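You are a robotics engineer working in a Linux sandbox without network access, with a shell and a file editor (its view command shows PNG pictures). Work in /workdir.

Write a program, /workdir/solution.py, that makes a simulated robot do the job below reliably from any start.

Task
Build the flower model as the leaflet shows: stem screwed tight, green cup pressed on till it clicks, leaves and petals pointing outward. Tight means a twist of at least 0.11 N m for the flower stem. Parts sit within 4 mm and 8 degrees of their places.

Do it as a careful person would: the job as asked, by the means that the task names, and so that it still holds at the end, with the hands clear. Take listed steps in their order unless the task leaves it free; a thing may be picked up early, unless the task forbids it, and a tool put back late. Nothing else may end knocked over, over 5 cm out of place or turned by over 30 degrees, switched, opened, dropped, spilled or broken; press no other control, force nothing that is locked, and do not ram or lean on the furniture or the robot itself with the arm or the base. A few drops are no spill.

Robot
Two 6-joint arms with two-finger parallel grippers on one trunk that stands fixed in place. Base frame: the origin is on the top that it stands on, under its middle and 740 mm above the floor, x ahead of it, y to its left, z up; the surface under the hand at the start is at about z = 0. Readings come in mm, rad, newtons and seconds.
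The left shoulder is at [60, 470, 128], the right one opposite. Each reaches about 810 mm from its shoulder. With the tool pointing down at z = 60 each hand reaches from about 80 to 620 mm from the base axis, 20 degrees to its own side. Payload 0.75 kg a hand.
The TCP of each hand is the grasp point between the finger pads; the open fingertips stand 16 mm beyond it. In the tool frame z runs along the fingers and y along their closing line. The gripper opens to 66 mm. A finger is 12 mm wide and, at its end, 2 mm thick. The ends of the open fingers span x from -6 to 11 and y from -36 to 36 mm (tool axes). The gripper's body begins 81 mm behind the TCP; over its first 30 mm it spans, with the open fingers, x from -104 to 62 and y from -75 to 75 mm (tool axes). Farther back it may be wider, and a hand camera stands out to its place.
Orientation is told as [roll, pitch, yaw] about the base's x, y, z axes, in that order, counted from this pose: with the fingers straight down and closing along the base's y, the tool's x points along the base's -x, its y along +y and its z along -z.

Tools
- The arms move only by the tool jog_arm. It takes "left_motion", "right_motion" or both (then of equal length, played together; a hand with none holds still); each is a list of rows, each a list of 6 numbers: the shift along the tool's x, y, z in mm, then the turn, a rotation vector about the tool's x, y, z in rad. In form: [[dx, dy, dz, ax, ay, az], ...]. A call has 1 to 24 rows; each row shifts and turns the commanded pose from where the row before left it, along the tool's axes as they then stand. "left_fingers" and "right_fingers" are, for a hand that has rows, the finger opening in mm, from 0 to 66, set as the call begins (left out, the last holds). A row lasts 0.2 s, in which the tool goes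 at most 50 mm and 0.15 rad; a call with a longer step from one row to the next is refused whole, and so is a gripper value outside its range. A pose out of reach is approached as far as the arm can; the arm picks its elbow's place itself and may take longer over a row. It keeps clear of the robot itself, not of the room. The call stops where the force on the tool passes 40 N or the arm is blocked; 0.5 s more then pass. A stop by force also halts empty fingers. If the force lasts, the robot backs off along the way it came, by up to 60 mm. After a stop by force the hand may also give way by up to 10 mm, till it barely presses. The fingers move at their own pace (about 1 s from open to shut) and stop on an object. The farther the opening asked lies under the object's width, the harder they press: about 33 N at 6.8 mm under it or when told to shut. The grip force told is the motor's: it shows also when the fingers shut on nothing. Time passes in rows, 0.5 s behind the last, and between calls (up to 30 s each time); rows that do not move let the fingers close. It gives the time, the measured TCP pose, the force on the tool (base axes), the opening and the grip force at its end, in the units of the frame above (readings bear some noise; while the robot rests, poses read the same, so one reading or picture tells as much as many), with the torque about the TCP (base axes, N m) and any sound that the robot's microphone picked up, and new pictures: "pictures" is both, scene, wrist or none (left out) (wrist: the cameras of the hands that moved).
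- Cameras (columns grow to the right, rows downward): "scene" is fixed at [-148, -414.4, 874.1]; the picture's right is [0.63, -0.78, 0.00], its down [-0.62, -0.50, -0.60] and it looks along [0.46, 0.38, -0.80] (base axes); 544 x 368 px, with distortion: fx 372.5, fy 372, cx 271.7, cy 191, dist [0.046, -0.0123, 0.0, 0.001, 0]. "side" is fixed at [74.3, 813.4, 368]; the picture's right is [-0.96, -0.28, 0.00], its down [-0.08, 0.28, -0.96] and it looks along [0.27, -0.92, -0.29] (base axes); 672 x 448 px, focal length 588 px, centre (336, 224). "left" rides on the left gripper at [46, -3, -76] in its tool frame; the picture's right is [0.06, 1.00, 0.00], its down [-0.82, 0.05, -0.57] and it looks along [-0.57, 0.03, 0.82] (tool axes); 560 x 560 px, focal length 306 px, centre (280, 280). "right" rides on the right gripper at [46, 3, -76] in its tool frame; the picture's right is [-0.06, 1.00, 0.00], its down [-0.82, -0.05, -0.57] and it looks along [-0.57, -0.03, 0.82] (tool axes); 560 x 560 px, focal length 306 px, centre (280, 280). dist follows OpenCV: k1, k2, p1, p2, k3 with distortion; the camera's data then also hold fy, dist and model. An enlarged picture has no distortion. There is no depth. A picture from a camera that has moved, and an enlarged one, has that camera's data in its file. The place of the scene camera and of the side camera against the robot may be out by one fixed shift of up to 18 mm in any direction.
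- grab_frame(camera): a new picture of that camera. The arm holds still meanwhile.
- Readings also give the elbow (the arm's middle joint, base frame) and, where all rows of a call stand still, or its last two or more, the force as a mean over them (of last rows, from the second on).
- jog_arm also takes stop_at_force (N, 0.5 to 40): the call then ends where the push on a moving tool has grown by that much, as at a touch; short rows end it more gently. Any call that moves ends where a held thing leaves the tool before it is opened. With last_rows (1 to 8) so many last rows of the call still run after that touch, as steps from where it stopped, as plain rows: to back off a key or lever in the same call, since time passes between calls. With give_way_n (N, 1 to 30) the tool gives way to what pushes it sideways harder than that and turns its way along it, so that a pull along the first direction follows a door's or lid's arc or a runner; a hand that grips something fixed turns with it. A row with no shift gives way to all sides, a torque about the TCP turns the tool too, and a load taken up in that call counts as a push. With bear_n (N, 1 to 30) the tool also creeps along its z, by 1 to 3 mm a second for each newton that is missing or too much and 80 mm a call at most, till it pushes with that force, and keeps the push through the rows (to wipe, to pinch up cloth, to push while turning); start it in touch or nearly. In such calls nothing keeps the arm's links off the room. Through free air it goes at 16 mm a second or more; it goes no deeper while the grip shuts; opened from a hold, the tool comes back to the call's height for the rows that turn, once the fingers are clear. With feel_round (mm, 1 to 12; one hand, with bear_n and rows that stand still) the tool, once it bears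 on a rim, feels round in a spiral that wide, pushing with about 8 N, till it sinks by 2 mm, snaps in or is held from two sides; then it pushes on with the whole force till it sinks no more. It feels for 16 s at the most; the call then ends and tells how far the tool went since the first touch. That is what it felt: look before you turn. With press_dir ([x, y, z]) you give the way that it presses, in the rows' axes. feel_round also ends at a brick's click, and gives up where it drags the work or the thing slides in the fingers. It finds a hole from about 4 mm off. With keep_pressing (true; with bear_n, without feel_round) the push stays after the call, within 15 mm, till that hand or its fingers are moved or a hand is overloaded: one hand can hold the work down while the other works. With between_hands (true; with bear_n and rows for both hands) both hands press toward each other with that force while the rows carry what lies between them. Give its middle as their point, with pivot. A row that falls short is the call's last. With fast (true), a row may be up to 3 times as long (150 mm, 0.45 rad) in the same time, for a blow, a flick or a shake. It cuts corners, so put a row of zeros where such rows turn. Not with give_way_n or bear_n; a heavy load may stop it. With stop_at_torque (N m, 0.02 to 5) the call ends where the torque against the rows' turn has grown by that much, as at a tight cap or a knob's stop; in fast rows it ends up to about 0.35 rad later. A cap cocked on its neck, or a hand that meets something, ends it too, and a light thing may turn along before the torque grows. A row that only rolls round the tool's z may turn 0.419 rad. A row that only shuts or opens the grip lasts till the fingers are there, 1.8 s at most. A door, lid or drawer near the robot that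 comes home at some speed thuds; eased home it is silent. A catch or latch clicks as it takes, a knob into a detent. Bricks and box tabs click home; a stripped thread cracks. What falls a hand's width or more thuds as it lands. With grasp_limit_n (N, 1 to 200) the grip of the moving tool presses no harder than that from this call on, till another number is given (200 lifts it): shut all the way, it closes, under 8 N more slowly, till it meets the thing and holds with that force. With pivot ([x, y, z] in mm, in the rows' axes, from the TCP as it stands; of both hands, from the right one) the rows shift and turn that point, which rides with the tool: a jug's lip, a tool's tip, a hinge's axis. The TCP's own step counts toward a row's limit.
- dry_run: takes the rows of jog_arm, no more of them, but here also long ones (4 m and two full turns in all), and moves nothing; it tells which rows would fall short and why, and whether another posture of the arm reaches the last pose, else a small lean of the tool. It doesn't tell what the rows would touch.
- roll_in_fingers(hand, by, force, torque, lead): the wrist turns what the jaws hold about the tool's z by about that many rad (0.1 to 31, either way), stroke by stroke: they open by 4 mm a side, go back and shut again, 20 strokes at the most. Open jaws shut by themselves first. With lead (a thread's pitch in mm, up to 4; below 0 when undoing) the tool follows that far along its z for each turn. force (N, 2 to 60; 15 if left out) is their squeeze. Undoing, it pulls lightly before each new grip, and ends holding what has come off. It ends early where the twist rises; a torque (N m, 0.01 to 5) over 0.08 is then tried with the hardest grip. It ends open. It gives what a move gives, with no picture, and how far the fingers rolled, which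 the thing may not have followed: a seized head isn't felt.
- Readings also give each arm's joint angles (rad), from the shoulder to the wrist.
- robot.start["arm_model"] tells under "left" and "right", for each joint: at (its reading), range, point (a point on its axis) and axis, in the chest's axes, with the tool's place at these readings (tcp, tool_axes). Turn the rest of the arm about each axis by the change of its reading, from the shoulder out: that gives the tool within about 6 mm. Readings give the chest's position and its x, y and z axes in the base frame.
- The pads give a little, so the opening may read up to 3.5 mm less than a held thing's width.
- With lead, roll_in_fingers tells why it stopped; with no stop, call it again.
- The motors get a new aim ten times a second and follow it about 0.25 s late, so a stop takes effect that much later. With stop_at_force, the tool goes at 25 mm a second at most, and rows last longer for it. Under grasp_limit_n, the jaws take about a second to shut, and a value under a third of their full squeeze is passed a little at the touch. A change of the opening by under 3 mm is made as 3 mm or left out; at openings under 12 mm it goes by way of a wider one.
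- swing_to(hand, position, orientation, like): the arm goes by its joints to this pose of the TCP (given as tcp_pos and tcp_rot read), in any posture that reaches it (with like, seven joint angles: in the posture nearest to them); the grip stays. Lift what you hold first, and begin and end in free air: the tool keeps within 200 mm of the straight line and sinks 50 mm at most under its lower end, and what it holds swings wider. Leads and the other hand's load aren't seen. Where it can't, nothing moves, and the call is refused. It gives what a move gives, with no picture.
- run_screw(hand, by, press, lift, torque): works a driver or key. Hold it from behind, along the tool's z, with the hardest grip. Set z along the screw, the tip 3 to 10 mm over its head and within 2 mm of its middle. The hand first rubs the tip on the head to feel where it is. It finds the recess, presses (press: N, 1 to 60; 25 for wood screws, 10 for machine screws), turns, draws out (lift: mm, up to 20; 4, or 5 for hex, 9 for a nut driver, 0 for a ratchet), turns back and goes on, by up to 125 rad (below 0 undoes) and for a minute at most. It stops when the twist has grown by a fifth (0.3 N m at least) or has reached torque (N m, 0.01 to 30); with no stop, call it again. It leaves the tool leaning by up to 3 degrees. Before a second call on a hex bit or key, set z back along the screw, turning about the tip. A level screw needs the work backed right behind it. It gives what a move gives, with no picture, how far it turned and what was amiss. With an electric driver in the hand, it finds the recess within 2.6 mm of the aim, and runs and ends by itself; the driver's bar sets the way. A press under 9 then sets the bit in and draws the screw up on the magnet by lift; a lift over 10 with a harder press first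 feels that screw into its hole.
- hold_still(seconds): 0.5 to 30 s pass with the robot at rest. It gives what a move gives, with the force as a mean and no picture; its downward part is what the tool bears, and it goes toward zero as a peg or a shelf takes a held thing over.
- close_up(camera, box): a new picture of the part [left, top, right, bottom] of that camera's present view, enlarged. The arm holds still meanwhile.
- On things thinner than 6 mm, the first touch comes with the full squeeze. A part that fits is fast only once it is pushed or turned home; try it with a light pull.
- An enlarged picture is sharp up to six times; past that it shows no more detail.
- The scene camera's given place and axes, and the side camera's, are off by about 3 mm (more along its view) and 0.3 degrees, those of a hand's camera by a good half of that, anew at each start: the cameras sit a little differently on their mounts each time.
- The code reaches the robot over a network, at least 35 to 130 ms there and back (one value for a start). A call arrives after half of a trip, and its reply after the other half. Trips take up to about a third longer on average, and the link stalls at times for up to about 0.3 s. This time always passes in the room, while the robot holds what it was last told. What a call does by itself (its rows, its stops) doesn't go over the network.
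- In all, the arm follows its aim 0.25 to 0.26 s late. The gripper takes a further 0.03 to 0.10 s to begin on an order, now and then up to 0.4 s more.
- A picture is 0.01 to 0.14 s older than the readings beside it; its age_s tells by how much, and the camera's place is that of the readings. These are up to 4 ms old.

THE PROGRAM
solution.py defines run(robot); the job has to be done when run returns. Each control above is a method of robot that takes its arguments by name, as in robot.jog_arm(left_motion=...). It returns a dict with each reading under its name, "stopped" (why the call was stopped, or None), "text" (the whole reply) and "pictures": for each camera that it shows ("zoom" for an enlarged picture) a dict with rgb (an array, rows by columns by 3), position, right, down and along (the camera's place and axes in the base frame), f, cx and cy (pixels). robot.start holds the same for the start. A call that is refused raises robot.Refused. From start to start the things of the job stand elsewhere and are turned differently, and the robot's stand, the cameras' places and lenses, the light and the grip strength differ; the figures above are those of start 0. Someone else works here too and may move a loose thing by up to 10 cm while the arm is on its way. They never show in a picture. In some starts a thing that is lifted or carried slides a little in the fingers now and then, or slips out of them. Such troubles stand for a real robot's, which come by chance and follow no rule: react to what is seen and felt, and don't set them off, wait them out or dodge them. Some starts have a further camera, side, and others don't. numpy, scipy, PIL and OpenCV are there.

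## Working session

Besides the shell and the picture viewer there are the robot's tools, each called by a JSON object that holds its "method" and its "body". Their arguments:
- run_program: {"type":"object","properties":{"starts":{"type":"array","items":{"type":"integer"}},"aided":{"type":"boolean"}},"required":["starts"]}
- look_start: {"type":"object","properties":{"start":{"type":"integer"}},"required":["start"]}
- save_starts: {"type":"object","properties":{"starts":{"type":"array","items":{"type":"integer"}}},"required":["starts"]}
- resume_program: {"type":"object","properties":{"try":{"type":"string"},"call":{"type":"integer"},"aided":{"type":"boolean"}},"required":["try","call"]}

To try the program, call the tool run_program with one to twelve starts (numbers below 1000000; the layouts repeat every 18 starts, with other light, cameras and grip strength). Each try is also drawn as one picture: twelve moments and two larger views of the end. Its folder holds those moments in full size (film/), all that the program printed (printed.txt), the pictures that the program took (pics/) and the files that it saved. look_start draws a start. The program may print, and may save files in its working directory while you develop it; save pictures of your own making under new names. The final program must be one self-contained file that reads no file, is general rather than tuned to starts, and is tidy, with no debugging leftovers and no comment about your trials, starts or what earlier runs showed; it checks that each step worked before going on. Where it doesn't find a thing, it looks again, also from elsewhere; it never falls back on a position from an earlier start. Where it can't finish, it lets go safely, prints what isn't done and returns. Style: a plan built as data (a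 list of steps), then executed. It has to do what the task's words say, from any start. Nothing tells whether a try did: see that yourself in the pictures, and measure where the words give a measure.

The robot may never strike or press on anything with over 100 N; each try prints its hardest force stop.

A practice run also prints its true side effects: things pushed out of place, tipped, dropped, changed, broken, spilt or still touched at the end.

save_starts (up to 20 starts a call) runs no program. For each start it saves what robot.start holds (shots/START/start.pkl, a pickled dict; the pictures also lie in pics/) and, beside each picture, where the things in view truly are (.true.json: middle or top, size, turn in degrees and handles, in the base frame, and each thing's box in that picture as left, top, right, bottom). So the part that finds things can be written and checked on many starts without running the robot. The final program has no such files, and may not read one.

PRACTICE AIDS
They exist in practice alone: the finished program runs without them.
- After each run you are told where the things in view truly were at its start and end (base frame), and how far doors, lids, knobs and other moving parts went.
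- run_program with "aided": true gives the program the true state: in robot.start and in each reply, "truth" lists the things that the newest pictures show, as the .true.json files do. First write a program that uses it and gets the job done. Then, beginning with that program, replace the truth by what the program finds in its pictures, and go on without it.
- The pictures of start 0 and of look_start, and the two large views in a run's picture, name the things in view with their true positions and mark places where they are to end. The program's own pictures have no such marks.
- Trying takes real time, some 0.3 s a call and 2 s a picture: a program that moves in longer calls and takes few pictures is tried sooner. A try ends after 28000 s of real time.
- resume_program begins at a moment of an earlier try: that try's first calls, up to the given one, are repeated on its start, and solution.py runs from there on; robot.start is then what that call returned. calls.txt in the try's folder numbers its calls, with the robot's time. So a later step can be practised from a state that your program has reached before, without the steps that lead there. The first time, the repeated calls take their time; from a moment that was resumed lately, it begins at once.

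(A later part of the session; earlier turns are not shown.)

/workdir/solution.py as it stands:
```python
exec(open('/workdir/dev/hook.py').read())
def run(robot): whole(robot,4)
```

```bash
cd /workdir; ls; wc -l src/*; ls runs | tail -20; cat build.py; cat dev/sum.sh; cat dev/hook.py
```

```text
build.py
dev
mont.py
pics
runs
shots
solution.py
src
start0
v
    98 src/a_geom.py
   113 src/b_shape.py
   144 src/c_parts.py
   242 src/d_vision.py
   268 src/e_arm.py
    88 src/f_find.py
   237 src/g_room.py
    95 src/h_choose.py
   222 src/i_survey.py
   190 src/j_handle.py
   301 src/k_build.py
    45 src/l_plan.py
  2043 total
044_start0
045_start0
046_start0
047_start0
047_start3
048_start0
049_start0
049_start3
050_start3
051_start3
052_start3
053_start3
054_start3
055_start3
056_start3
057_start1
058_start1
058_start10
058_start17
058_start7
"""build.py [dev]: concatenates src into solution.py without the development lines"""
import glob,re,sys,ast
if len(sys.argv)>1:
    open('solution.py','w').write("exec(open('/workdir/dev/hook.py').read())\ndef run(robot): "+sys.argv[1]+"\n");sys.exit()
out=[]
for f in sorted(glob.glob('src/[a-z]_*.py')):
    for l in open(f):
        if re.match(r'\s*(tr|dump)\(',l) or l.rstrip().endswith('# dev'): continue
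        out.append(l)
s=''.join(out);ast.parse(s)
open('solution.py','w').write(s);print(len(out),'lines')
#!/bin/bash
# sum.sh run : compact summary
R=/workdir/runs/$1
grep -E "TAKE|SETBACK|SEATED|SCREWED|STATE|over " $R/trace.txt | awk '/ over /{n++;next} /SEATED/{printf "%s pokes %d\n",$0,n;n=0;next} /STATE setback/{next} {print}' | sed 's/  */ /g' | cut -c1-${2:-110}
grep -E "heard|stopped in|out of reach" $R/calls.log | sed 's/ {.*gap [0-9. ]*|//' | cut -c1-200 | head -12
"""dev hooks: trace of fits with overlays, state saving"""
exec(open('/workdir/dev/env.py').read())
import io
_fit=fit;TR=open('trace.txt','w');RB=[None];LAST=[None]
KN={id(getattr(k,a)):k.name for k in(TRAY,BOARD,BASE,CUP,STEM,LEAF,PETAL,PISTIL,STAMEN) for a in('shape','bare')};KN[id(STALK)]='stalk'
def tr(*a): print(RB[0].n if RB[0] else 0,*a,file=TR,flush=True)
def fit(pictures,shape,T,*a,**k):
    f=_fit(pictures,shape,T,*a,**k);c=sys._getframe(1).f_code.co_name
    if c not in('identify','scan'):
        n=RB[0].n;nm=KN.get(id(shape),'held');key=(n,nm)
        if LAST[0] is None or LAST[0][0]!=key or f.score>LAST[0][1]:
            LAST[0]=(key,f.score);d=gap_between(T,f.pose)
            tr(' fit',c,nm,'%.2f'%f.score,f.seen,f.pose[:3,3].round(1),'tilt %.1f'%(math.acos(min(1,f.pose[2,2]))/DEG),'d',d[:3].round(1),(d[3:]/DEG).round(1))
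            if len(pictures)==1: cv2.imwrite(f'o{n:04d}_{nm}.jpg',overlay(pictures[0],[(shape,f.pose)]))
    return f
CL=('Arm','Thing','Table','Bearings','Scout','Builder')
def dump(b,name=None):
    R=RB[0];ids={};out=[]
    def enc(o):
        if isinstance(o,Kind): return ('K',o.name)
        if isinstance(o,Logged): return ('R',)
        if type(o).__name__ in CL:
            if id(o) not in ids:
                ids[id(o)]=len(out);out.append(None);out[ids[id(o)]]=(type(o).__name__,{k:enc(v) for k,v in o.__dict__.items() if k!='reply'})
            return ('O',ids[id(o)])
        if isinstance(o,list): return ('L',[enc(x) for x in o])
        return ('V',o)
    enc(b);st={**R.start,'pictures':{k:{**v,'rgb':v['rgb']} for k,v in R.start['pictures'].items() if k in('left','right')}}
    if not os.path.exists('start.pkl'): pickle.dump(st,open('start.pkl','wb'))
    pickle.dump((R.n,out),open(f'state{R.n:04d}.pkl','wb'));tr('STATE',name)
def load(run,n,robot=None):
    st=pickle.load(open(f'/workdir/runs/{run}/start.pkl','rb'));n,out=pickle.load(open(f'/workdir/runs/{run}/state{n:04d}.pkl','rb'))
    R=None
    if robot: R=RB[0]=Logged(robot,st);R.n=n
    objs=[object.__new__(globals()['Builder' if c=='Scout' and 'Builder' in globals() else c]) for c,_ in out]
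    KK={k.name:k for k in(TRAY,BOARD,BASE,*PARTS)}
    def dec(e): return KK[e[1]] if e[0]=='K' else R if e[0]=='R' else objs[e[1]] if e[0]=='O' else [dec(x) for x in e[1]] if e[0]=='L' else e[1]
    for o,(c,d) in zip(objs,out): o.__dict__.update({k:dec(v) for k,v in d.items()})
    for t in objs[0].table.things: t.__dict__.setdefault('fast',t.kind is STEM and t.seat is not None);t.__dict__.setdefault('tries',[])
    if robot:
        for a in objs[0].arms: a.read(robot.start);a.clicked=False
    return objs[0]
MID={'petal':[40,0,13],'leaf':[44,0,20.5],'stamen':[0,0,21],'pistil':[0,0,25],'stem':[0,0,58.5],'cup':[0,0,-11],'base':[0,0,-6]}
def check(b,st):
    th={}
    for f in glob.glob(f'/workdir/shots/{st%18}/pics/*.true.json'):
        for t in json.load(open(f))['things']: th[(t['name'],tuple(t['centre']))]=t
    s=''
    for t in b.table.things:
        k=t.kind
        if k.name not in MID: s+=f' {k.name}{t.pose[:2,3].round()}/{heading(t.pose[:3,0])/DEG:.1f}';continue
        p=put(t.pose,MID[k.name]);c=min((x for x in th.values() if k.name in x['name']),key=lambda x:norm(p-x['centre']))
        s+=f" {k.name[:4]}({','.join('%.0f'%x for x in p-c['centre'])}"+(f" t{math.acos(min(1,t.pose[2,2]))/DEG-c['tilt']:.0f} y{wrap(heading(t.pose[:3,0])/DEG-c['yaw'],360):.0f}" if k in(PETAL,LEAF) else '')+')'
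    return s+' missing '+str([k.name for k in b.missing()])
def startno(): return int(os.getcwd().split('start')[-1])
def guarded(b,f):
    try: f()
    except Exception:
        dump(b,'crash');raise
_run=run
def go_on(robot,run,n,first,last=99,attempts=3):
    global ATTEMPTS
    ATTEMPTS=attempts;b=load(run,n,robot);names=[s.name for s in PLAN];k=[i for i,x in enumerate(names) if first in x][0]
    def f():
        for s in PLAN[k:k+last]:
            if not carry_out(b,s): break
    guarded(b,f);return b
def whole(robot,attempts=4):
    global ATTEMPTS
    ATTEMPTS=attempts;RB[0]=Logged(robot);_run(RB[0])
```

```bash
cd /workdir; cat src/a_geom* src/b_shape* src/c_parts*
```

```text
import heapq
import math
from collections import namedtuple
from functools import lru_cache

import cv2
import numpy as np
from scipy.spatial import ConvexHull, cKDTree
from scipy.spatial.transform import Rotation

# ----------------------------------------------------------------------------
# Geometry. Poses are 4 x 4 matrices, lengths are mm, angles are rad.
# ----------------------------------------------------------------------------
DEG = math.pi / 180
X, Y, Z = np.eye(3)
DOWN = np.diag([-1.0, 1.0, -1.0])


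def rot(vector):
    return cv2.Rodrigues(np.asarray(vector, float))[0]


def rotvec(R):
    return Rotation.from_matrix(R[:3, :3]).as_rotvec()


def pose(R=np.eye(3), p=(0, 0, 0)):
    T = np.eye(4)
    T[:3, :3], T[:3, 3] = R, p
    return T


def shift(*p):
    return pose(p=np.ravel(p))


def turn(axis, angle):
    return pose(rot(np.asarray(axis) * angle))


def inv(T):
    return pose(T[:3, :3].T, -T[:3, :3].T @ T[:3, 3])


def put(T, points):
    return np.asarray(points, float) @ T[:3, :3].T + T[:3, 3]


def step_of(d):
    """The pose that six numbers (shift, rotation vector) stand for."""
    return pose(rot(d[3:]), d[:3])


def gap_between(A, B):
    """B as seen from A, as six numbers."""
    D = inv(A) @ B
    return np.r_[D[:3, 3], rotvec(D)]


def blend(A, B, share):
    return A @ step_of(gap_between(A, B) * share)


def norm(v):
    return float(np.linalg.norm(v))


def unit(v):
    return np.asarray(v, float) / max(norm(v), 1e-9)


def wrap(angle, period=2 * math.pi):
    return (angle + period / 2) % period - period / 2


def heading(v):
    return math.atan2(v[1], v[0])


def angle_between(a, b):
    return math.atan2(norm(np.cross(a, b)), float(np.dot(a, b)))


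def swing(a, b):
    """The smallest rotation that takes direction a to direction b."""
    axis = np.cross(a, b)
    if norm(axis) < 1e-9:
        axis = np.cross(a, X if abs(unit(a)[0]) < 0.9 else Y)
    return rot(unit(axis) * angle_between(a, b))


def tool_pose(p, yaw=0.0, lean=0.0):
    """Fingers down, the camera looking toward yaw; lean tips the fingers that way."""
    return pose(rot(Z * yaw) @ rot(-Y * lean) @ DOWN, p)


def ramp(x, low, high):
    return np.clip((x - low) / (high - low), 0, 1)


# ----------------------------------------------------------------------------
# Shapes: triangle meshes whose faces carry a paint.
# ----------------------------------------------------------------------------
# hue and its half width (degrees), least and most chroma, shade (0 black .. 9 bright)
Paint = namedtuple("Paint", "hue width least most shade")
PAINTS = {
    "air": None,
    "pink": Paint(-8, 30, 0.16, 9, 7),
    "magenta": Paint(-2, 30, 0.25, 9, 4),
    "green": Paint(150, 27, 0.16, 9, 5),
    "green side": Paint(150, 27, 0.16, 9, 3),
    "lime": Paint(115, 22, 0.2, 9, 7),
    "lime side": Paint(115, 24, 0.2, 9, 4),
    "yellow": Paint(70, 16, 0.72, 9, 7),
    "cream": Paint(85, 45, 0.04, 0.42, 6),
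    "label": Paint(82, 25, 0.2, 0.8, 8),
    "wood": Paint(58, 25, 0.18, 0.9, 6),
    "felt": Paint(0, 999, -1, 0.3, 3),
    "paper": Paint(0, 999, -1, 0.25, 8),
    "steel": Paint(0, 999, -1, 0.3, 8),
    "slate": Paint(0, 999, -1, 0.3, 2),
    "finger": Paint(0, 999, -1, 0.3, 1),
    "hole": Paint(0, 999, -1, 9, 0),
    "blank": None,
}
PAINT = {name: k for k, name in enumerate(PAINTS)}


def loft(rings, paint, caps=None):
    """Skin over rings that run anticlockwise about the way from the first to the last."""
    rings = np.asarray(rings, float)
    m, n = rings.shape[:2]
    bands = [paint] * (m - 1) if isinstance(paint, str) else list(paint)
    first, last = caps or (bands[0], bands[-1])
    a = np.arange(n)
    b = (a + 1) % n
    faces, paints = [], []
    for k, band in enumerate(bands):
        lo, hi = k * n, (k + 1) * n
        faces += [np.c_[lo + a, lo + b, hi + b], np.c_[lo + a, hi + b, hi + a]]
        paints += [band] * (2 * n)
    top = (m - 1) * n
    faces += [np.c_[b, a, np.full(n, m * n)], np.c_[top + a, top + b, np.full(n, m * n + 1)]]
    paints += [first] * n + [last] * n
    points = np.vstack([rings.reshape(-1, 3), rings[0].mean(0), rings[-1].mean(0)])
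    return points, np.vstack(faces), np.array([PAINT[name] for name in paints])


def circle(r, z, n=20, at=(0, 0)):
    a = np.arange(n) * 2 * math.pi / n
    return np.c_[at[0] + r * np.cos(a), at[1] + r * np.sin(a), np.full(n, z)]


def oblong(hx, hy, z, r=0.0):
    """A rectangle of these half sizes, its corners rounded by r."""
    points = []
    for k, (sx, sy) in enumerate(((1, 1), (-1, 1), (-1, -1), (1, -1))):
        for a in (np.array([0, 30, 60, 90]) + 90 * k) * DEG if r else [0]:
            points.append([sx * (hx - r) + r * math.cos(a), sy * (hy - r) + r * math.sin(a), z])
    return np.array(points)


def lathe(profile, paint, caps=None, n=20):
    return loft([circle(r, z, n) for r, z in profile], paint, caps)


def decal(ring, paint):
    """A flat patch that faces up."""
    k = np.arange(1, len(ring) - 1)
    return np.asarray(ring, float), np.c_[0 * k, k, k + 1], np.full(len(k), PAINT[paint])


def moved(T, piece):
    return put(T, piece[0]), piece[1], piece[2]


class Shape:
    def __init__(self, *pieces):
        starts = np.cumsum([0] + [len(p[0]) for p in pieces])
        self.points = np.vstack([p[0] for p in pieces])
        self.faces = np.vstack([p[1] + s for p, s in zip(pieces, starts)])
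        self.paint = np.concatenate([p[2] for p in pieces])
        corner = self.points[self.faces]
        self.normals = np.cross(corner[:, 1] - corner[:, 0], corner[:, 2] - corner[:, 0])
        self.levels = np.einsum("ij,ij->i", self.normals, corner[:, 0])
        self.edges = np.stack([self.faces, np.roll(self.faces, -1, 1)], 2).reshape(-1, 2)
        self.owner = np.repeat(np.arange(len(self.faces)), 3)
        owners = {tuple(e): f for e, f in zip(self.edges.tolist(), self.owner)}
        self.other = np.array([owners.get((b, a), -1) for a, b in self.edges.tolist()])
        self.middle = (self.points.min(0) + self.points.max(0)) / 2
        self.radius = np.linalg.norm(self.points - self.middle, axis=1).max()

    def cloud(self, spacing):
        """Points all over the surface, about this far apart."""
        spots = []
        for a, b, c in self.points[self.faces]:
            n = int(max(norm(b - a), norm(c - a), norm(c - b)) / spacing) + 1
            i, j = np.triu_indices(n + 1)
            spots.append(a + np.outer(i / n, b - a) + np.outer(1 - j / n, c - a))
        spots = np.vstack(spots)
        return spots[np.unique(np.round(spots / spacing), axis=0, return_index=True)[1]]

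    def facing(self, T):
        """Which faces look toward a camera in whose frame the shape stands at T."""
        return self.normals @ inv(T)[:3, 3] > self.levels

    def outline_edges(self, T):
        front = self.facing(T)
        shown = front[self.owner] & (self.paint[self.owner] != PAINT["blank"])
        rim = (self.other < 0) | ~front[self.other]
        return self.edges[shown & (rim | (self.paint[self.owner] < self.paint[self.other]))]


# ----------------------------------------------------------------------------
# The kit. A part's origin is where it sits on its seat; z is up, x is along a blade.
# ----------------------------------------------------------------------------
def slot_mark(T):
    return moved(T, decal(oblong(3.3, 7.3, 0.02), "hole"))


def base_shapes():
    body = lathe([(65, -BASE_THICK), (65.7, -3), (65.1, -0.8), (63.5, 0)], "slate", n=48)
    stud = lathe([(3.9, 0), (3.9, 11), (3.1, 12)], "steel")
    label = moved(shift(47, 0, 0), decal(oblong(6.05, 26.05, 0.1), "label"))
    return Shape(body, stud, label, *map(slot_mark, LEAF_SEATS)), Shape(label)


def tray_shape():
    holders = [(x, y, 17, 12) for x, y in ((-85, 356), (0, 356), (85, 356), (-45, 236), (45, 236), (50, -265.5),
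                                           (115, -265.5))] + [(-28, -291, 14, 14), (-93, -250, 11, 100.5)]
    return Shape(decal(oblong(*TRAY_HALF, 0), "felt"),
                 loft([oblong(*(TRAY_HALF + 5), z) for z in (-TRAY_TOP, -0.1)], "blank"),
                 *(moved(shift(x, y, 0), loft([oblong(hx, hy, z) for z in (0, 15)], "wood"))
                   for x, y, hx, hy in holders))


def cup_shape():
    fifth = ((63.0, 0), (62.55, 18), (75.8, 34.3), (76.5, 36), (75.8, 37.7), (62.55, 54))
    rim = np.array([rot(Z * (72 * k + a) * DEG) @ X * r for k in range(5) for r, a in fifth])
    return Shape(loft([rim - 15 * Z, rim], "green side", ("green side", "green")),
                 lathe([(16, -CUP_FOOT), (16, -23), (60, -15.1)], "blank"),
                 lathe([(14, 0), (14, BOSS)], "blank", ("blank", "lime"), 24),
                 decal(circle(5.3, BOSS + 0.02), "hole"), *map(slot_mark, PETAL_SEATS),
                 *(moved(T, decal(circle(3.3, 0.02, 16), "hole")) for T in STAMEN_SEATS))


def bladed_shapes(stations, block_paint, blade_paint):
    """A block with a tab and a blade. Stations are x, z and half width."""
    block = loft([oblong(4 + r, 7 + r, z, r) for r, z in ((0.5, 0.1), (1.5, 0.7), (2, 2), (2, 17), (1.5, 18.3),
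                                                          (0.5, 18.9))], block_paint)
    across = np.linspace(-1, 1, 7)
    tops = [np.c_[np.full(7, x), w * across, z + 0.007 * (w * across) ** 2] for x, z, w in stations]
    blade = loft([np.vstack([top - 2.7 * Z, top[::-1]]) for top in tops], blade_paint)
    tab = loft([oblong(2.7, 6.8, z) for z in (-14, 0.5)], block_paint)
    bare = Shape(block, blade)
    return Shape(block, blade, tab), bare, bare


def turned_shapes(profile, paints, *firsts):
    """A round part: whole, and from each of these points of its profile on."""
    return [Shape(lathe(profile[k:], paints[k:])) for k in (0, *firsts)]


def finger_shape(gap):
    pieces = []
    for side in (1, -1):
        rings = []
        for z, back, front, inner, outer in ((-62, -29.7, 23.2, 7.9, 39.5), (16, -1.4, 8.45, -0.05, 2.15)):
            low, high = sorted((side * (gap / 2 + inner), side * (gap / 2 + outer)))
            rings.append([[front, high, z], [back, high, z], [back, low, z], [front, low, z]])
        pieces.append(loft(rings, "finger", ("blank", "finger")))
        pieces.append(moved(shift(14, side * (gap / 2 + 42), 0),
                            loft([oblong(14, 30, z) for z in (-66, -47)], "blank")))
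    return Shape(*pieces)


def grip(z, yaw=0.0, lean=0.0, x=0.0):
    """The tool's pose in a part's frame, with the middle of the fingertips at (x, 0, z). Angles are degrees."""
    return tool_pose([x, 0, z], yaw * DEG, lean * DEG) @ shift(-TIPS)


def blade_grips(behind, over):
    """On the block's sides, the camera behind the block or over the blade. The hand leans toward the blade by these."""
    return [Grip(grip(5 + 0.15 * max(out - 10, 0), yaw, out if yaw else -out, -0.1 * max(out - 5, 0)), 14.0,
                 0.6 * bool(yaw) + (out / 30) ** 2) for yaw, outward in ((0, behind), (180, over)) for out in outward]


def under_grips():
    """On the block of a blade that lies on its back, from behind."""
    return [Grip(grip(13, yaw, -lean if yaw else lean), 14.0, 6 + (lean - 140) / 10 + bool(yaw))
            for yaw in (0, 180) for lean in range(140, 165, 4)]


def round_grips(z, width, leans, cost=0.0, yaws=(0,)):
    return [Grip(grip(z + (z < 5) * 5.5 * math.sin(lean * DEG), yaw, lean), width, cost + (lean / 35) ** 2 + 0.3 * (lean < 0))
            for lean in leans for yaw in yaws]


class Kind:
    """bare: the shape without what a seat hides. patch: the piece that has the telling paint.
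    depth: how far it sinks into or onto its seat. period: the turn about z after which it is the same, or 0.
    rests: roll and pitch (degrees) in which it may be found, and how high its lowest point is then.
    grips: those by which it can be seated. other_grips only serve to lay it down anew."""

    def __init__(self, name, count, shapes, paint, depth, period, rests, grips=(), other_grips=()):
        self.name, self.count, self.paint, self.depth, self.period = name, count, paint, depth, period
        self.shape, self.bare, self.patch = shapes
        self.rests, self.grips, self.all_grips = rests, grips, [*grips, *other_grips]
        self.spins = [turn(Z, a * DEG) for a in range(0, 360, period or 15)]
        self.cloud = self.shape.cloud(5.0 if self.shape.radius < 100 else 12.0)


Grip = namedtuple("Grip", "tool width cost")
TIPS = np.array([3.5, 0, 16])
TRAY_HALF = np.array([149.5, 375])
TRAY_TOP, BASE_THICK, STEM_SHOULDER, CUP_FOOT, BOSS = 8.0, 24.0, 105.0, 36.5, 14.5
STEM_FOOT, SOFT = 0.3, 0.75
LEVEL_LEANS = (70, 85, 100, -70, -85, -100)
CUP_TOP = STEM_FOOT + STEM_SHOULDER + CUP_FOOT
LEAF_SEATS = [turn(Z, a * DEG) @ shift(40, 0, 0) for a in (70, -70)]
PETAL_SEATS = [turn(Z, 72 * k * DEG) @ shift(51, 0, 0) for k in range(5)]
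STAMEN_SEATS = [turn(Z, (72 * k + 36) * DEG) @ shift(34, 0, 0) for k in range(5)]

TRAY = Kind("tray", 1, [tray_shape()] * 3, "felt", 0, 360, ())
BOARD = Kind("leaflet", 1, [Shape(moved(turn(Y, -60 * DEG) @ shift(153, 0, 0), decal(oblong(153, 212, 0), "paper")))] * 3,
             "paper", 0, 360, ())
BASE = Kind("base", 1, [base_shapes()[k] for k in (0, 0, 1)], "label", 0, 360, [(0, 0, 0)])
CUP = Kind("cup", 1, [cup_shape()] * 3, "green", 12, 72, [(0, 0, 0), (0, 22, 0)],
           round_grips(1.5, 28, (0, 10, 20, 30), yaws=range(0, 72, 12)))
STEM = Kind("stem", 1, turned_shapes([(13, 0), (13, 21), (9.5, 41.5), (9, STEM_SHOULDER), (5, STEM_SHOULDER + 0.01),
                                      (5, 116), (4, 117)], ["green"] * 6, 0, 0), "green", 12, 0,
            [(0, 0, 0), (0, 92, 0)], round_grips(65, 18.5, (0, 15, 30, 45, 55)), round_grips(50, 18.5, LEVEL_LEANS))
LEAF = Kind("leaf", 2, bladed_shapes(
    [(5.5, 13.3, 8.1), (12.5, 18.1, 10.2), (19.6, 22.6, 13.9), (27.6, 27.4, 18.2), (36.4, 32.3, 21.3),
     (45.1, 36.9, 22.0), (54.0, 41.1, 20.9), (62.9, 44.8, 18.5), (71.6, 48.2, 14.9), (80.5, 51.1, 10.0),
     (87.6, 53.1, 5.0), (93.7, 54.7, 0.5)], "green", "green"), "green", 14, 360,
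    [(0, 3, 1), (0, 35, 0), (45, 30, 0), (-45, 30, 0), (180, -24, 0), (84, -15, 0), (-84, -15, 0)],
    blade_grips((20, 25), (4, 9, 14, 20, 25)), blade_grips(range(-75, 26, 15), range(-75, 26, 15)) + under_grips())
PETAL = Kind("petal", 5, bladed_shapes(
    [(5.5, 12.9, 7.9), (13.5, 16.5, 10.5), (21.7, 20.0, 15.0), (29.7, 23.1, 20.2), (37.7, 25.9, 24.9),
     (45.8, 28.6, 28.7), (53.8, 31.0, 30.8), (62.0, 33.1, 30.8), (68.3, 34.5, 28.9), (74.0, 35.7, 25.6),
     (78.8, 36.6, 20.9), (82.8, 37.3, 14.6), (85.3, 37.6, 7.7), (86.1, 37.7, 2.1)], "magenta", "pink"), "pink", 14, 360,
    [(0, 3, 1), (0, 26, 0), (40, 22, 0), (-40, 22, 0), (180, -18, 0), (84, -20, 0), (-84, -20, 0)],
    blade_grips(range(-40, 21, 10), range(-40, 21, 10)),
    blade_grips(range(-70, 21, 15), range(-70, 21, 15)) + under_grips())
PISTIL = Kind("pistil", 1, turned_shapes(
    [(4, -14), (5, -13), (5, 0), (8, 0.01), (12.2, 5.3), (13, 15), (9, 24), (4, 30), (4, 48.7), (8, 52.7), (8, 61.8),
     (5.4, 64)], ["lime"] * 11, 3, 0), "lime", 14, 0, [(0, 0, 0), (0, 96, 0)],
    round_grips(7, 26, (0, 15, 30, 40, 50, 58, -15, -30, -40, -50)), round_grips(12, 26, LEVEL_LEANS))
STAMEN = Kind("stamen", 5, turned_shapes(
    [(2, -14), (3, -13), (3, 0), (5.2, 0.01), (5.2, 2.9), (2.8, 2.91), (2.8, 36), (6.4, 38.5), (6.8, 45), (6.45, 52.2),
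     (3, 56)], ["cream"] * 6 + ["yellow"] * 4, 3, 6), "yellow", 14, 0, [(0, 0, 1), (0, 89, 0)],
    round_grips(40, 13.6, (0, 10, 20, 30, 40, 50, -15, -30, -45)), round_grips(45, 13.6, LEVEL_LEANS))
STALK = Shape(*(moved(T, (shape.points, shape.faces, shape.paint))
                for T, shape in ((np.eye(4), BASE.shape), (shift(0, 0, STEM_FOOT), STEM.shape))))
```

```bash
cd /workdir; cat src/e_arm* src/g_room*
```

```text
# ----------------------------------------------------------------------------
# Arms. Joints: waist, shoulder, elbow, forearm roll, wrist pitch, wrist roll.
# ----------------------------------------------------------------------------
LOWEST = np.array([-2.9, -1.5, 0.38, -2.6, 0.25, -2.9])
HIGHEST = np.array([2.9, 1.38, 2.8, 2.6, 2.15, 2.9])
STIFFNESS = np.array([300, 300, 300, 30, 30, 10]) * 1000.0


def about_y(angle):
    c, s = math.cos(angle), math.sin(angle)
    return np.array([[c, 0, s], [0, 1, 0], [-s, 0, c]])


def about_z(angle):
    c, s = math.cos(angle), math.sin(angle)
    return np.array([[c, -s, 0], [s, c, 0], [0, 0, 1]])


def loads(q):
    """Rough gravity moments on shoulder, elbow and wrist."""
    return np.array([math.sin(q[1]) + 0.83 * math.sin(q[1] + q[2]), math.sin(q[1] + q[2]),
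                     math.sin(q[1] + q[2] + q[4])])


def lags(q):
    """How far each joint's command has to lead it when it moves down, and when it moves up."""
    shoulder, _, wrist = loads(q)
    return (np.array([-0.18, -1.38 * shoulder, -0.78, -0.21, -0.32 - 0.25 * wrist, -0.22]) * DEG,
            np.array([0.18, 0.35 - 0.52 * shoulder, 0.11, 0.21, 0.16 - 0.25 * wrist, 0.22]) * DEG)


class Arm:
    """Poses are those of the true tool. errors holds what has been learnt about the readings."""

    def __init__(self, robot, side):
        self.robot, self.side = robot, side
        model = robot.start["arm_model"][side]
        points = np.array(model["point"])
        self.shoulder = points[1] + robot.start["chest position"]
        self.links = norm(points[3] - points[1]), norm(points[5] - points[3]), norm(model["tcp"] - points[5])
        self.errors = np.zeros(9)
        self.read(robot.start)
        self.aim = self.q + np.mean(lags(self.q), axis=0)
        eye = robot.start["pictures"][side]
        self.mount = inv(self.frames(self.q)[2]) @ eye_of(eye)
        self.gains, self.push, self.clicked = np.ones(3), 0.0, False

    def read(self, reply):
        R = Rotation.from_euler("xyz", reply[self.side + "_tcp_rot"]).as_matrix() @ DOWN
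        self.q = self.joints(pose(R, reply[self.side + "_tcp_pos"]))
        self.gap, self.reply = reply[self.side + "_finger_gap"], reply

    def frames(self, q):
        """Elbow, wrist and tool for these joint angles."""
        waist = about_z(q[0])
        forearm = waist @ about_y(q[1] + q[2])
        elbow = self.shoulder + self.links[0] * (waist @ about_y(q[1]))[:, 2]
        wrist = elbow + self.links[1] * forearm[:, 2]
        R = forearm @ about_z(q[3]) @ about_y(q[4]) @ about_z(q[5])
        return elbow, wrist, pose(R, wrist + self.links[2] * R[:, 2])

    def joints(self, T):
        upper, fore, hand = self.links
        wrist = T[:3, 3] - hand * T[:3, 2] - self.shoulder
        out, span = math.hypot(*wrist[:2]), norm(wrist)
        bend = math.acos(max(-1, min(1, (span ** 2 - upper ** 2 - fore ** 2) / (2 * upper * fore))))
        lift = math.atan2(out, wrist[2]) - math.atan2(fore * math.sin(bend), upper + fore * math.cos(bend))
        R = (about_z(heading(wrist)) @ about_y(lift + bend)).T @ T[:3, :3]
        return np.array([heading(wrist), lift, bend, math.atan2(R[1, 2], R[0, 2]),
                         math.acos(max(-1, min(1, R[2, 2]))), math.atan2(R[2, 1], -R[2, 0])])

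    def deviation(self, q, errors):
        off = errors[:6].copy()
        off[[1, 2, 4]] += errors[6:] * loads(q)
        return off

    def tool(self, q, errors=None):
        return self.frames(q + self.deviation(q, self.errors if errors is None else errors))[2]

    @property
    def pose(self):
        return self.tool(self.q)

    @property
    def eye(self):
        return self.pose @ self.mount

    def solve(self, T):
        """The readings at which the tool truly is at T."""
        q = self.joints(T)
        return q - self.deviation(q - self.deviation(q, self.errors), self.errors)

    def room(self, q):
        """How far (rad) these joint angles keep from their limits."""
        return min(np.min(q - LOWEST), np.min(HIGHEST - q))

    def call(self, control, **arguments):
        reply = getattr(self.robot, control)(**arguments)
        self.read(reply)
        self.clicked |= any(sound in str(reply.get("heard")) for sound in ("snap", "click"))
        return reply

    def rows(self, aims, pace):
        """Pairs of a joint command and the row that leads to it. pace is the share of the full speed."""
        rows = []
        for last, aim in zip([self.aim] + aims, aims):
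            pieces, excess = 1, 2
            while excess > 1:
                steps = np.linspace(last, aim, pieces + 1)
                tools = [self.frames(q)[2] for q in steps]
                gaps = [gap_between(A, B) for A, B in zip(tools, tools[1:])]
                excess = max(np.abs(aim - last).max() / pieces / 0.2,
                             *(max(norm(gap[:3]) / 48 / pace, norm(gap[3:]) / 0.145 / pace ** 0.5) for gap in gaps))
                pieces = math.ceil(pieces * excess)
            rows += zip(steps[1:], (gap.tolist() for gap in gaps))
        return rows

    def jog(self, rows, fingers=None, **options):
        if fingers is not None:
            options[self.side + "_fingers"] = float(np.clip(fingers, 0, 66))
        return self.call("jog_arm", **{self.side + "_motion": rows}, **options)

    def bend(self, force, at):
        """How far the joints' commands have to lead for a point of the tool to push with this force."""
        spot = lambda q: put(self.frames(q)[2], at)
        return np.array([spot(self.q + d) - spot(self.q) for d in np.eye(6) * 1e-4]) @ force / 1e-4 / STIFFNESS

    def follow(self, path, fingers=None, free=True, push=0.0, pace=1.0):
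        """Go through these readings, leading each joint by its lag. Tells whether nothing stopped the arm."""
        anchor, aim, way, aims = self.q, self.aim - self.push, np.zeros(6), []
        for k, q in enumerate(path):
            moving = np.abs(q - anchor) > 0.05 * DEG
            way, anchor = np.where(moving, np.sign(q - anchor), way), np.where(moving, q, anchor)
            down, up = lags(q)
            aim = np.where(way == 0, aim, anchor + np.where(way > 0, up, down))
            aims.append(aim + self.push + (push - self.push) * min(1, (k + 1) / min(len(path), 3)))
        rows, self.push = self.rows(aims, pace), push
        for k in range(0, len(rows), 24):
            reply = self.jog([row for _, row in rows[k:k + 24]], fingers)
            self.aim, fingers = rows[k:k + 24][-1][0], None
            if reply["stopped"]:
                self.aim, self.push = self.q, 0.0
                return False
        if free and not np.any(push):
            down, up = lags(self.q)
            likely = np.where(way == 0, np.clip(self.aim, self.q + down, self.q + up),
                              self.q + np.where(way > 0, up, down))
            self.aim = self.aim + 0.7 * (likely - self.aim)
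        return True

    def line(self, A, B, step=20.0):
        gap = gap_between(A, B)
        count = int(max(norm(gap[:3]), 330 * norm(gap[3:])) / step) + 1
        return [self.solve(blend(A, B, k / count)) for k in range(1, count + 1)]

    def move(self, T, step=20.0, **options):
        return self.follow(self.line(self.pose, T, step), **options)

    def settle(self, T, within=1.0, tries=3):
        for _ in range(tries):
            gap = gap_between(self.pose, T)
            if norm(gap[:3]) < within and norm(gap[3:]) < within * 0.8 * DEG:
                break
            self.move(T)

    def bear(self, point, pushes):
        """Push down with a point of the tool by each (pose, force) in turn, and yield after each.
        The point is steered over its place in that pose."""
        aside, drift, level = np.zeros(3), np.zeros(3), math.inf
        for T, force in pushes:
            aside -= 0.4 * drift * [1, 1, 0]
            level = min(level, put(self.pose, point)[2] - 1)
            lower = shift(0, 0, level - put(T, point)[2]) @ T
            if not self.move(lower, 2, free=False, push=self.bend(aside - Z * force, point)):
                return
            drift = put(self.pose, point) - put(T, point)
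            tr("   bear", force, aside.round(1), drift.round(1), self.reply[self.side + "_ft_force"], self.reply.get("heard"))
            yield force

    def twist(self, readings=1):
        """The mean of some readings of the torque about the upright, the last move's first."""
        replies = [self.reply] + [self.jog([[0] * 6]) for _ in range(readings - 1)]
        return np.mean([reply[self.side + "_moment"][2] for reply in replies])

    def fingers(self, gap, **options):
        return self.jog([[0] * 6], gap, **options)

    def picture(self, data):
        screens = [(finger_shape(self.gap), self.pose)]
        return Picture(data, self.eye, self.gains, screens)

    def look(self, points=None, margin=12.0):
        """A picture by the hand's camera; enlarged round these points, if any are given."""
        if points is None:
            return self.picture(self.robot.grab_frame(camera=self.side)["pictures"][self.side])
        lens = self.robot.start["pictures"][self.side]
        size = lens["rgb"].shape[0]
        local = put(inv(self.eye), np.reshape(points, (-1, 3)))
        depth = np.maximum(local[:, 2:], 20)
        uv = np.clip([lens["cx"], lens["cy"]] + lens["f"] * local[:, :2] / depth, 0, size)
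        side = int(np.clip(np.ptp(uv, axis=0).max() + 2 * margin * lens["f"] / np.median(depth), size / 6, size))
        left, top = np.clip((uv.min(0) + uv.max(0) - side) / 2, 0, size - side).astype(int).tolist()
        reply = self.robot.close_up(camera=self.side, box=[left, top, left + side, top + side])
        return self.picture(reply["pictures"]["zoom"])

    def learn_camera(self, data):
        """The grey fingers show the camera's colour cast, and where it sits against them."""
        picture, T = self.picture(data), self.pose
        pixels = picture.rgb[~grown(~picture.cover(picture.screens), 12)]
        low, high = np.percentile(pixels.mean(1), [25, 70])
        grey = pixels[(pixels.mean(1) >= low) & (pixels.mean(1) <= high)].mean(0)
        self.gains = self.gains * np.clip(grey.mean() / grey * [0.985, 0.99, 1.025], 0.8, 1.25)
        picture = Picture(data, self.eye, self.gains)
        found = fit([picture], finger_shape(self.gap), T, 5, belief(T, 1.8, 0.15 * DEG, about=self.mount[:3, 3]))
        if found.score > 0.3:
            self.mount = inv(found.pose) @ self.eye


def eye_of(data):
    U, _, V = np.linalg.svd(np.array([data["right"], data["down"], data["along"]]).T)
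    return pose(U @ V, data["position"])


class Bearings:
    """A Kalman filter over both arms' reading errors and the poses of the base and the cup."""

    def __init__(self, arms):
        self.arms, self.marks = arms, []
        self.spread = np.diag(np.r_[np.tile([1.2] * 6 + [0.5] * 3, 2) * DEG, np.ones(12)] ** 2)

    def block(self, kind):
        return slice(18, 24) if kind is BASE else slice(24, 30)

    def loosen(self, thing, shifts, turns):
        """The thing may have moved by about this much (mm, degrees). The cup rocks about its foot."""
        k, foot = self.block(thing.kind), -Z * (CUP_FOOT - 6) * (thing.kind is CUP)
        self.spread[k, k] += np.linalg.inv(belief(np.eye(4), shifts, np.array(turns) * DEG, about=foot))

    def mark(self, thing, shifts, turns):
        k = self.block(thing.kind)
        self.marks.append(thing)
        self.spread[k], self.spread[:, k] = 0, 0
        self.loosen(thing, shifts, turns)

    def unmark(self, thing):
        self.marks = [mark for mark in self.marks if mark is not thing]

    def sight(self, arm, thing, found):
        seen = inv(arm.eye) @ found.pose
        H, first = np.zeros((6, 30)), 9 * self.arms.index(arm)
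        H[:, self.block(thing.kind)] = np.eye(6)
        for k, nudge in enumerate(np.eye(9) * 1e-4):
            H[:, first + k] = -gap_between(found.pose, arm.tool(arm.q, arm.errors + nudge) @ arm.mount @ seen) / 1e-4
        noise = (np.linalg.inv(found.information)
                 + np.linalg.inv(belief(found.pose, 0.35, 0.12 * DEG, about=(inv(seen))[:3, 3])))
        miss = gap_between(thing.pose, found.pose)
        weight = np.linalg.inv(H @ self.spread @ H.T + noise)
        gain = self.spread @ H.T @ weight
        change = gain @ miss
        self.spread = self.spread - gain @ H @ self.spread
        self.spread = (self.spread + self.spread.T) / 2
        for k, each in enumerate(self.arms):
            each.errors = each.errors + change[9 * k:9 * k + 9]
        for mark in self.marks:
            mark.pose = mark.pose @ step_of(change[self.block(mark.kind)])
        return miss @ weight @ miss


# ----------------------------------------------------------------------------
# The table: what stands where, and how much room it leaves the hands.
# ----------------------------------------------------------------------------
class Setback(Exception):
    """A step did not go as planned."""


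class Thing:
    """Its pose is counted from its host's (a hand or another thing), if it has one.
    fast: screwed or clicked home. tries: the tool's poses in which taking or seating it has failed."""

    def __init__(self, kind, T):
        self.kind, self.local = kind, T
        self.host, self.seat, self.fast, self.tries = None, None, False, []

    @property
    def pose(self):
        return self.host.pose @ self.local if self.host else self.local

    @pose.setter
    def pose(self, T):
        self.local = inv(self.host.pose) @ T if self.host else T

    @property
    def middle(self):
        return put(self.pose, self.kind.shape.middle)

    @property
    def upright(self):
        return self.pose[2, 2] > math.cos(9 * DEG)

    def attach(self, host):
        T, self.host = self.pose, host
        self.pose = T


@lru_cache(None)
def hand_hull(gap):
    """Corners, planes and the index of each convex piece's first plane."""
    pieces = list(finger_shape(gap).points.reshape(4, 10, 3)[::2, :8])
    for back, front, half, far, near in ((-30, 26, min(gap / 2 + 42, 75), -82, -60), (-24, 24, 75, -112, -81),
                                         (20, 64, 22, -125, -74), (-109, 30, 42, -160, -100),
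                                         (-42, 42, 42, -230, -111)):
        pieces.append(np.array([[x, y, z] for x in (back, front) for y in (-half, half) for z in (far, near)]))
    planes = [np.unique(ConvexHull(piece).equations.round(4), axis=0) for piece in pieces]
    return np.vstack(pieces), np.vstack(planes), np.cumsum([0] + [len(p) for p in planes[:-1]])


# A view is counted from the left shoulder and mirrored for the right: bearing, distance, height, camera's way, lean.
HOME = (5, 300, 330, -90, -5)


def view_pose(arm, view):
    bearing, distance, height, way, lean = view
    side = np.sign(arm.shoulder[1])
    place = arm.shoulder * [1, 1, 0] + rot(Z * side * bearing * DEG) @ X * distance + Z * height
    return tool_pose(place, side * (bearing + way) * DEG, lean * DEG)


def fixtures(arms):
    """Points on the camera's pole and on the arms' feet."""
    posts = [lathe([(50, 0), (50, 50), (30, 90), (40, 400)], "blank")]
    posts += [moved(shift(*arm.shoulder[:2], 0), lathe([(105, 0), (105, 15), (75, 25), (75, 175)], "blank"))
              for arm in arms]
    return Shape(*posts).cloud(15.0)


def foot_room(arm, T):
    """About how much nearer to the arm's foot the robot lets the hand come."""
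    spots = put(T, [[-6, 0, -44], [-95, 0, -99], [-4, 0, -102]]) - arm.shoulder * [1, 1, 0]
    out, up = np.hypot(spots[:, 0], spots[:, 1]) - 130, spots[:, 2] - 68
    return np.min(np.hypot(np.maximum(out, 0), np.maximum(up, 0)) - [25, 8, 57])


class Table:
    def __init__(self, arms):
        self.arms, self.things, self.fixtures = arms, [], fixtures(arms)

    def all(self, *kinds):
        return [thing for thing in self.things if thing.kind in kinds]

    def one(self, kind):
        return next(iter(self.all(kind)), None)

    def loose(self, *kinds):
        return [thing for thing in self.all(*kinds) if thing.seat is None and thing.host not in self.arms]

    def seated(self, *kinds):
        return [thing for thing in self.all(*kinds) if thing.seat is not None]

    def held(self, arm):
        return next((thing for thing in self.things if thing.host is arm), None)

    def shapes(self, *without):
        return [(thing.kind.shape, thing.pose) for thing in self.things
                if thing not in without and thing.kind not in (TRAY, BOARD)]

    def floor(self, points):
        """The height of the tray or the table under these points."""
        tray = self.one(TRAY)
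        if tray is None:
            return TRAY_TOP / 2
        return TRAY_TOP * np.all(np.abs(put(inv(tray.pose), points)[..., :2]) < TRAY_HALF + 8, axis=-1)

    def floors(self, picture, pixel):
        """The heights at which a thing at this pixel may lie: on the tray or table, on the base or on the cup."""
        tops = [thing.pose[:3, 3] for thing in self.all(BASE, CUP)]
        return [self.floor(picture.on_level(pixel, 30))] + [
            top[2] for top in tops if norm(picture.on_level(pixel, top[2] + 10) - top) < 90]


class Room:
    """The room that one arm has among all things but some, while the other is at home.
    Where those seem to lie under the floor, the floor is taken to be that much lower."""

    def __init__(self, table, arm, *without):
        self.table, self.arm = table, arm
        other = table.arms[1 - table.arms.index(arm)]
        self.points = np.vstack([put(thing.pose, thing.kind.cloud) for thing in table.things
                                 if thing not in without and thing.host is not arm]
                                + [table.fixtures, put(view_pose(other, HOME), hand_hull(66)[0])])
        self.tree = cKDTree(self.points)
        feet = [min(put(thing.pose, thing.kind.shape.points), key=lambda point: point[2]) for thing in without]
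        self.sunk = max([0.0] + [table.floor(foot) - foot[2] for foot in feet])

    def hand(self, T, gap):
        corners, planes, firsts = hand_hull(round(gap))
        corners = put(T, corners)
        least = min(np.min(corners[:, 2] - self.table.floor(corners)) + self.sunk, foot_room(self.arm, T))
        near = self.points[self.tree.query_ball_point(put(T, [-15, 0, -105]), 175)]
        if len(near):
            heights = planes[:, :3] @ put(inv(T), near).T + planes[:, 3:]
            least = min(least, np.maximum.reduceat(heights, firsts).min())
        return least

    def part(self, kind, T):
        points = put(T, kind.cloud[::2])
        return min(self.tree.query(points, distance_upper_bound=40)[0].min() - 1.5,
                   np.min(points[:, 2] - self.table.floor(points)))

    def whole(self, q, gap):
        """The clearance of the forearm, the hand and what it holds."""
        elbow, wrist, _ = self.arm.frames(q)
        forearm = self.tree.query(np.linspace((elbow + wrist) / 2, wrist, 6), distance_upper_bound=90)[0].min() - 40
        T, held = self.arm.tool(q), self.table.held(self.arm)
        return min(forearm, self.hand(T, gap), self.part(held.kind, T @ held.local) if held else 99)

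    def way_out(self, q, gap):
        """Small steps from these readings into the open, upward where that will do, and the clearance there."""
        arm, T, best = self.arm, self.arm.tool(q), ([q], self.whole(q, gap))
        queue, met = [(0.0, (0, 0, 0), *best)], set()
        while queue and best[1] < OPEN and len(met) < 250:
            _, cell, path, clear = heapq.heappop(queue)
            best = (path, clear) if clear > min(best[1] + 1, OPEN) else best
            for way in WAYS_OUT if clear < OPEN else ():
                goal = tuple(np.add(cell, way))
                q = arm.solve(shift(goal) @ T)
                if goal in met or arm.room(q) < min(0.02, arm.room(path[-1])):
                    continue
                met.add(goal)
                there = self.whole(q, gap)
                if there > min(clear, 8) - 0.3:
                    heapq.heappush(queue, (0.3 * len(path) - there - 0.2 * goal[2], goal, path + [q], there))
                if there > clear + 6.5:
                    break
        return best

    def route(self, goal, gap):
        """A clear path of readings to the goal: straight if that will do, else over the top."""
        arm = self.arm
        if self.along([arm.q, goal], gap, 0) > max(min(OPEN, self.whole(arm.q, gap), self.whole(goal, gap)) - 1.5, 2):
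            return [goal]
        (leave, first), (enter, last) = self.way_out(arm.q, gap), self.way_out(goal, gap)
        A, B, best = arm.tool(leave[-1]), arm.tool(enter[-1]), (3.0, None)
        for height, pull, ahead in DETOURS:
            ends = []
            for T in (A, B):
                inward = (arm.shoulder - T[:3, 3]) * [1, 1, 0]
                ends.append(shift(unit(inward) * np.clip(norm(inward) - 330, 0, pull)
                                  + Z * max(0, height - T[2, 3]) + X * max(0, ahead - T[0, 3])) @ T)
            rise, fall = (np.clip(arm.line(*pair, 40), LOWEST + 0.03, HIGHEST - 0.03)
                          for pair in ((A, ends[0]), (B, ends[1])))
            across = [*rise, *fall[::-1]] if height else []
            least = self.along([leave[-1], *across, enter[-1]], gap, best[0])
            best = max(best, (least, leave[1:] + across + enter[::-1]), key=lambda option: option[0])
            if best[0] > max(min(OPEN, first, last) - 3, 3):
                break
        if best[1] is None:
            raise Setback("there is no clear way for the arm")
        return best[1]

    def along(self, path, gap, floor):
        """The least clearance along a path; the search ends once it is under floor."""
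        least = math.inf
        for last, q in zip(path, path[1:]):
            for between in np.linspace(last, q, int(np.abs((q - last) * SWEEPS).sum() / 20) + 2)[1:]:
                least = min(least, self.whole(between, gap))
                if least < floor:
                    return least
        return least

    def stance(self, options, slack=0.1, least=1.5):
        """The cheapest of (cost, tool pose, way out, finger gap, ...) options, with its full cost.
        The joints keep slack rad from their limits, and the hand keeps least mm from all things."""
        rated, best = [], (math.inf, None)
        for option in options:
            cost, T, out = option[:3]
            cost += strain(self.arm, T, slack)
            if cost < math.inf:
                rated.append((cost + strain(self.arm, shift(out) @ T, slack - 0.06), option))
        for cost, option in sorted(rated, key=lambda pair: pair[0]):
            if cost >= best[0]:
                break
            _, T, out, gap = option[:4]
            for share in (0, 0.5, 1):
                clear = self.hand(shift(out * share) @ T, gap) if cost < best[0] else -99
                cost += math.inf if clear < least else (max(0, 9 + 6 * share - clear) / 7) ** 2
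            if cost < best[0]:
                best = cost, option
        return best


def strain(arm, T, least):
    """What it costs to bring the joints so near their limits."""
    q = arm.solve(T)
    slack = arm.room(q)
    return math.inf if slack < least else (max(0, 0.35 - slack) / 0.25) ** 2 + 0.05 * q[3] ** 2 + 0.01 * q[5] ** 2


OPEN = 24.0
SWEEPS = np.array([500, 400, 300, 150, 200, 100])
WAYS_OUT = [(x, y, z) for z in (8, 0) for x in (0, 6, -6) for y in (0, 6, -6) if x or y or z]
# The height to rise to, how far to draw in toward the shoulder, and how far to keep ahead of the camera's pole.
DETOURS = ([(height, 0, -999) for height in (0, 110, 160, 210, 260, 310)]
           + [(height, pull, ahead) for ahead in (-999, 200, 280) for pull in (90, 180) for height in (260, 340)])
```

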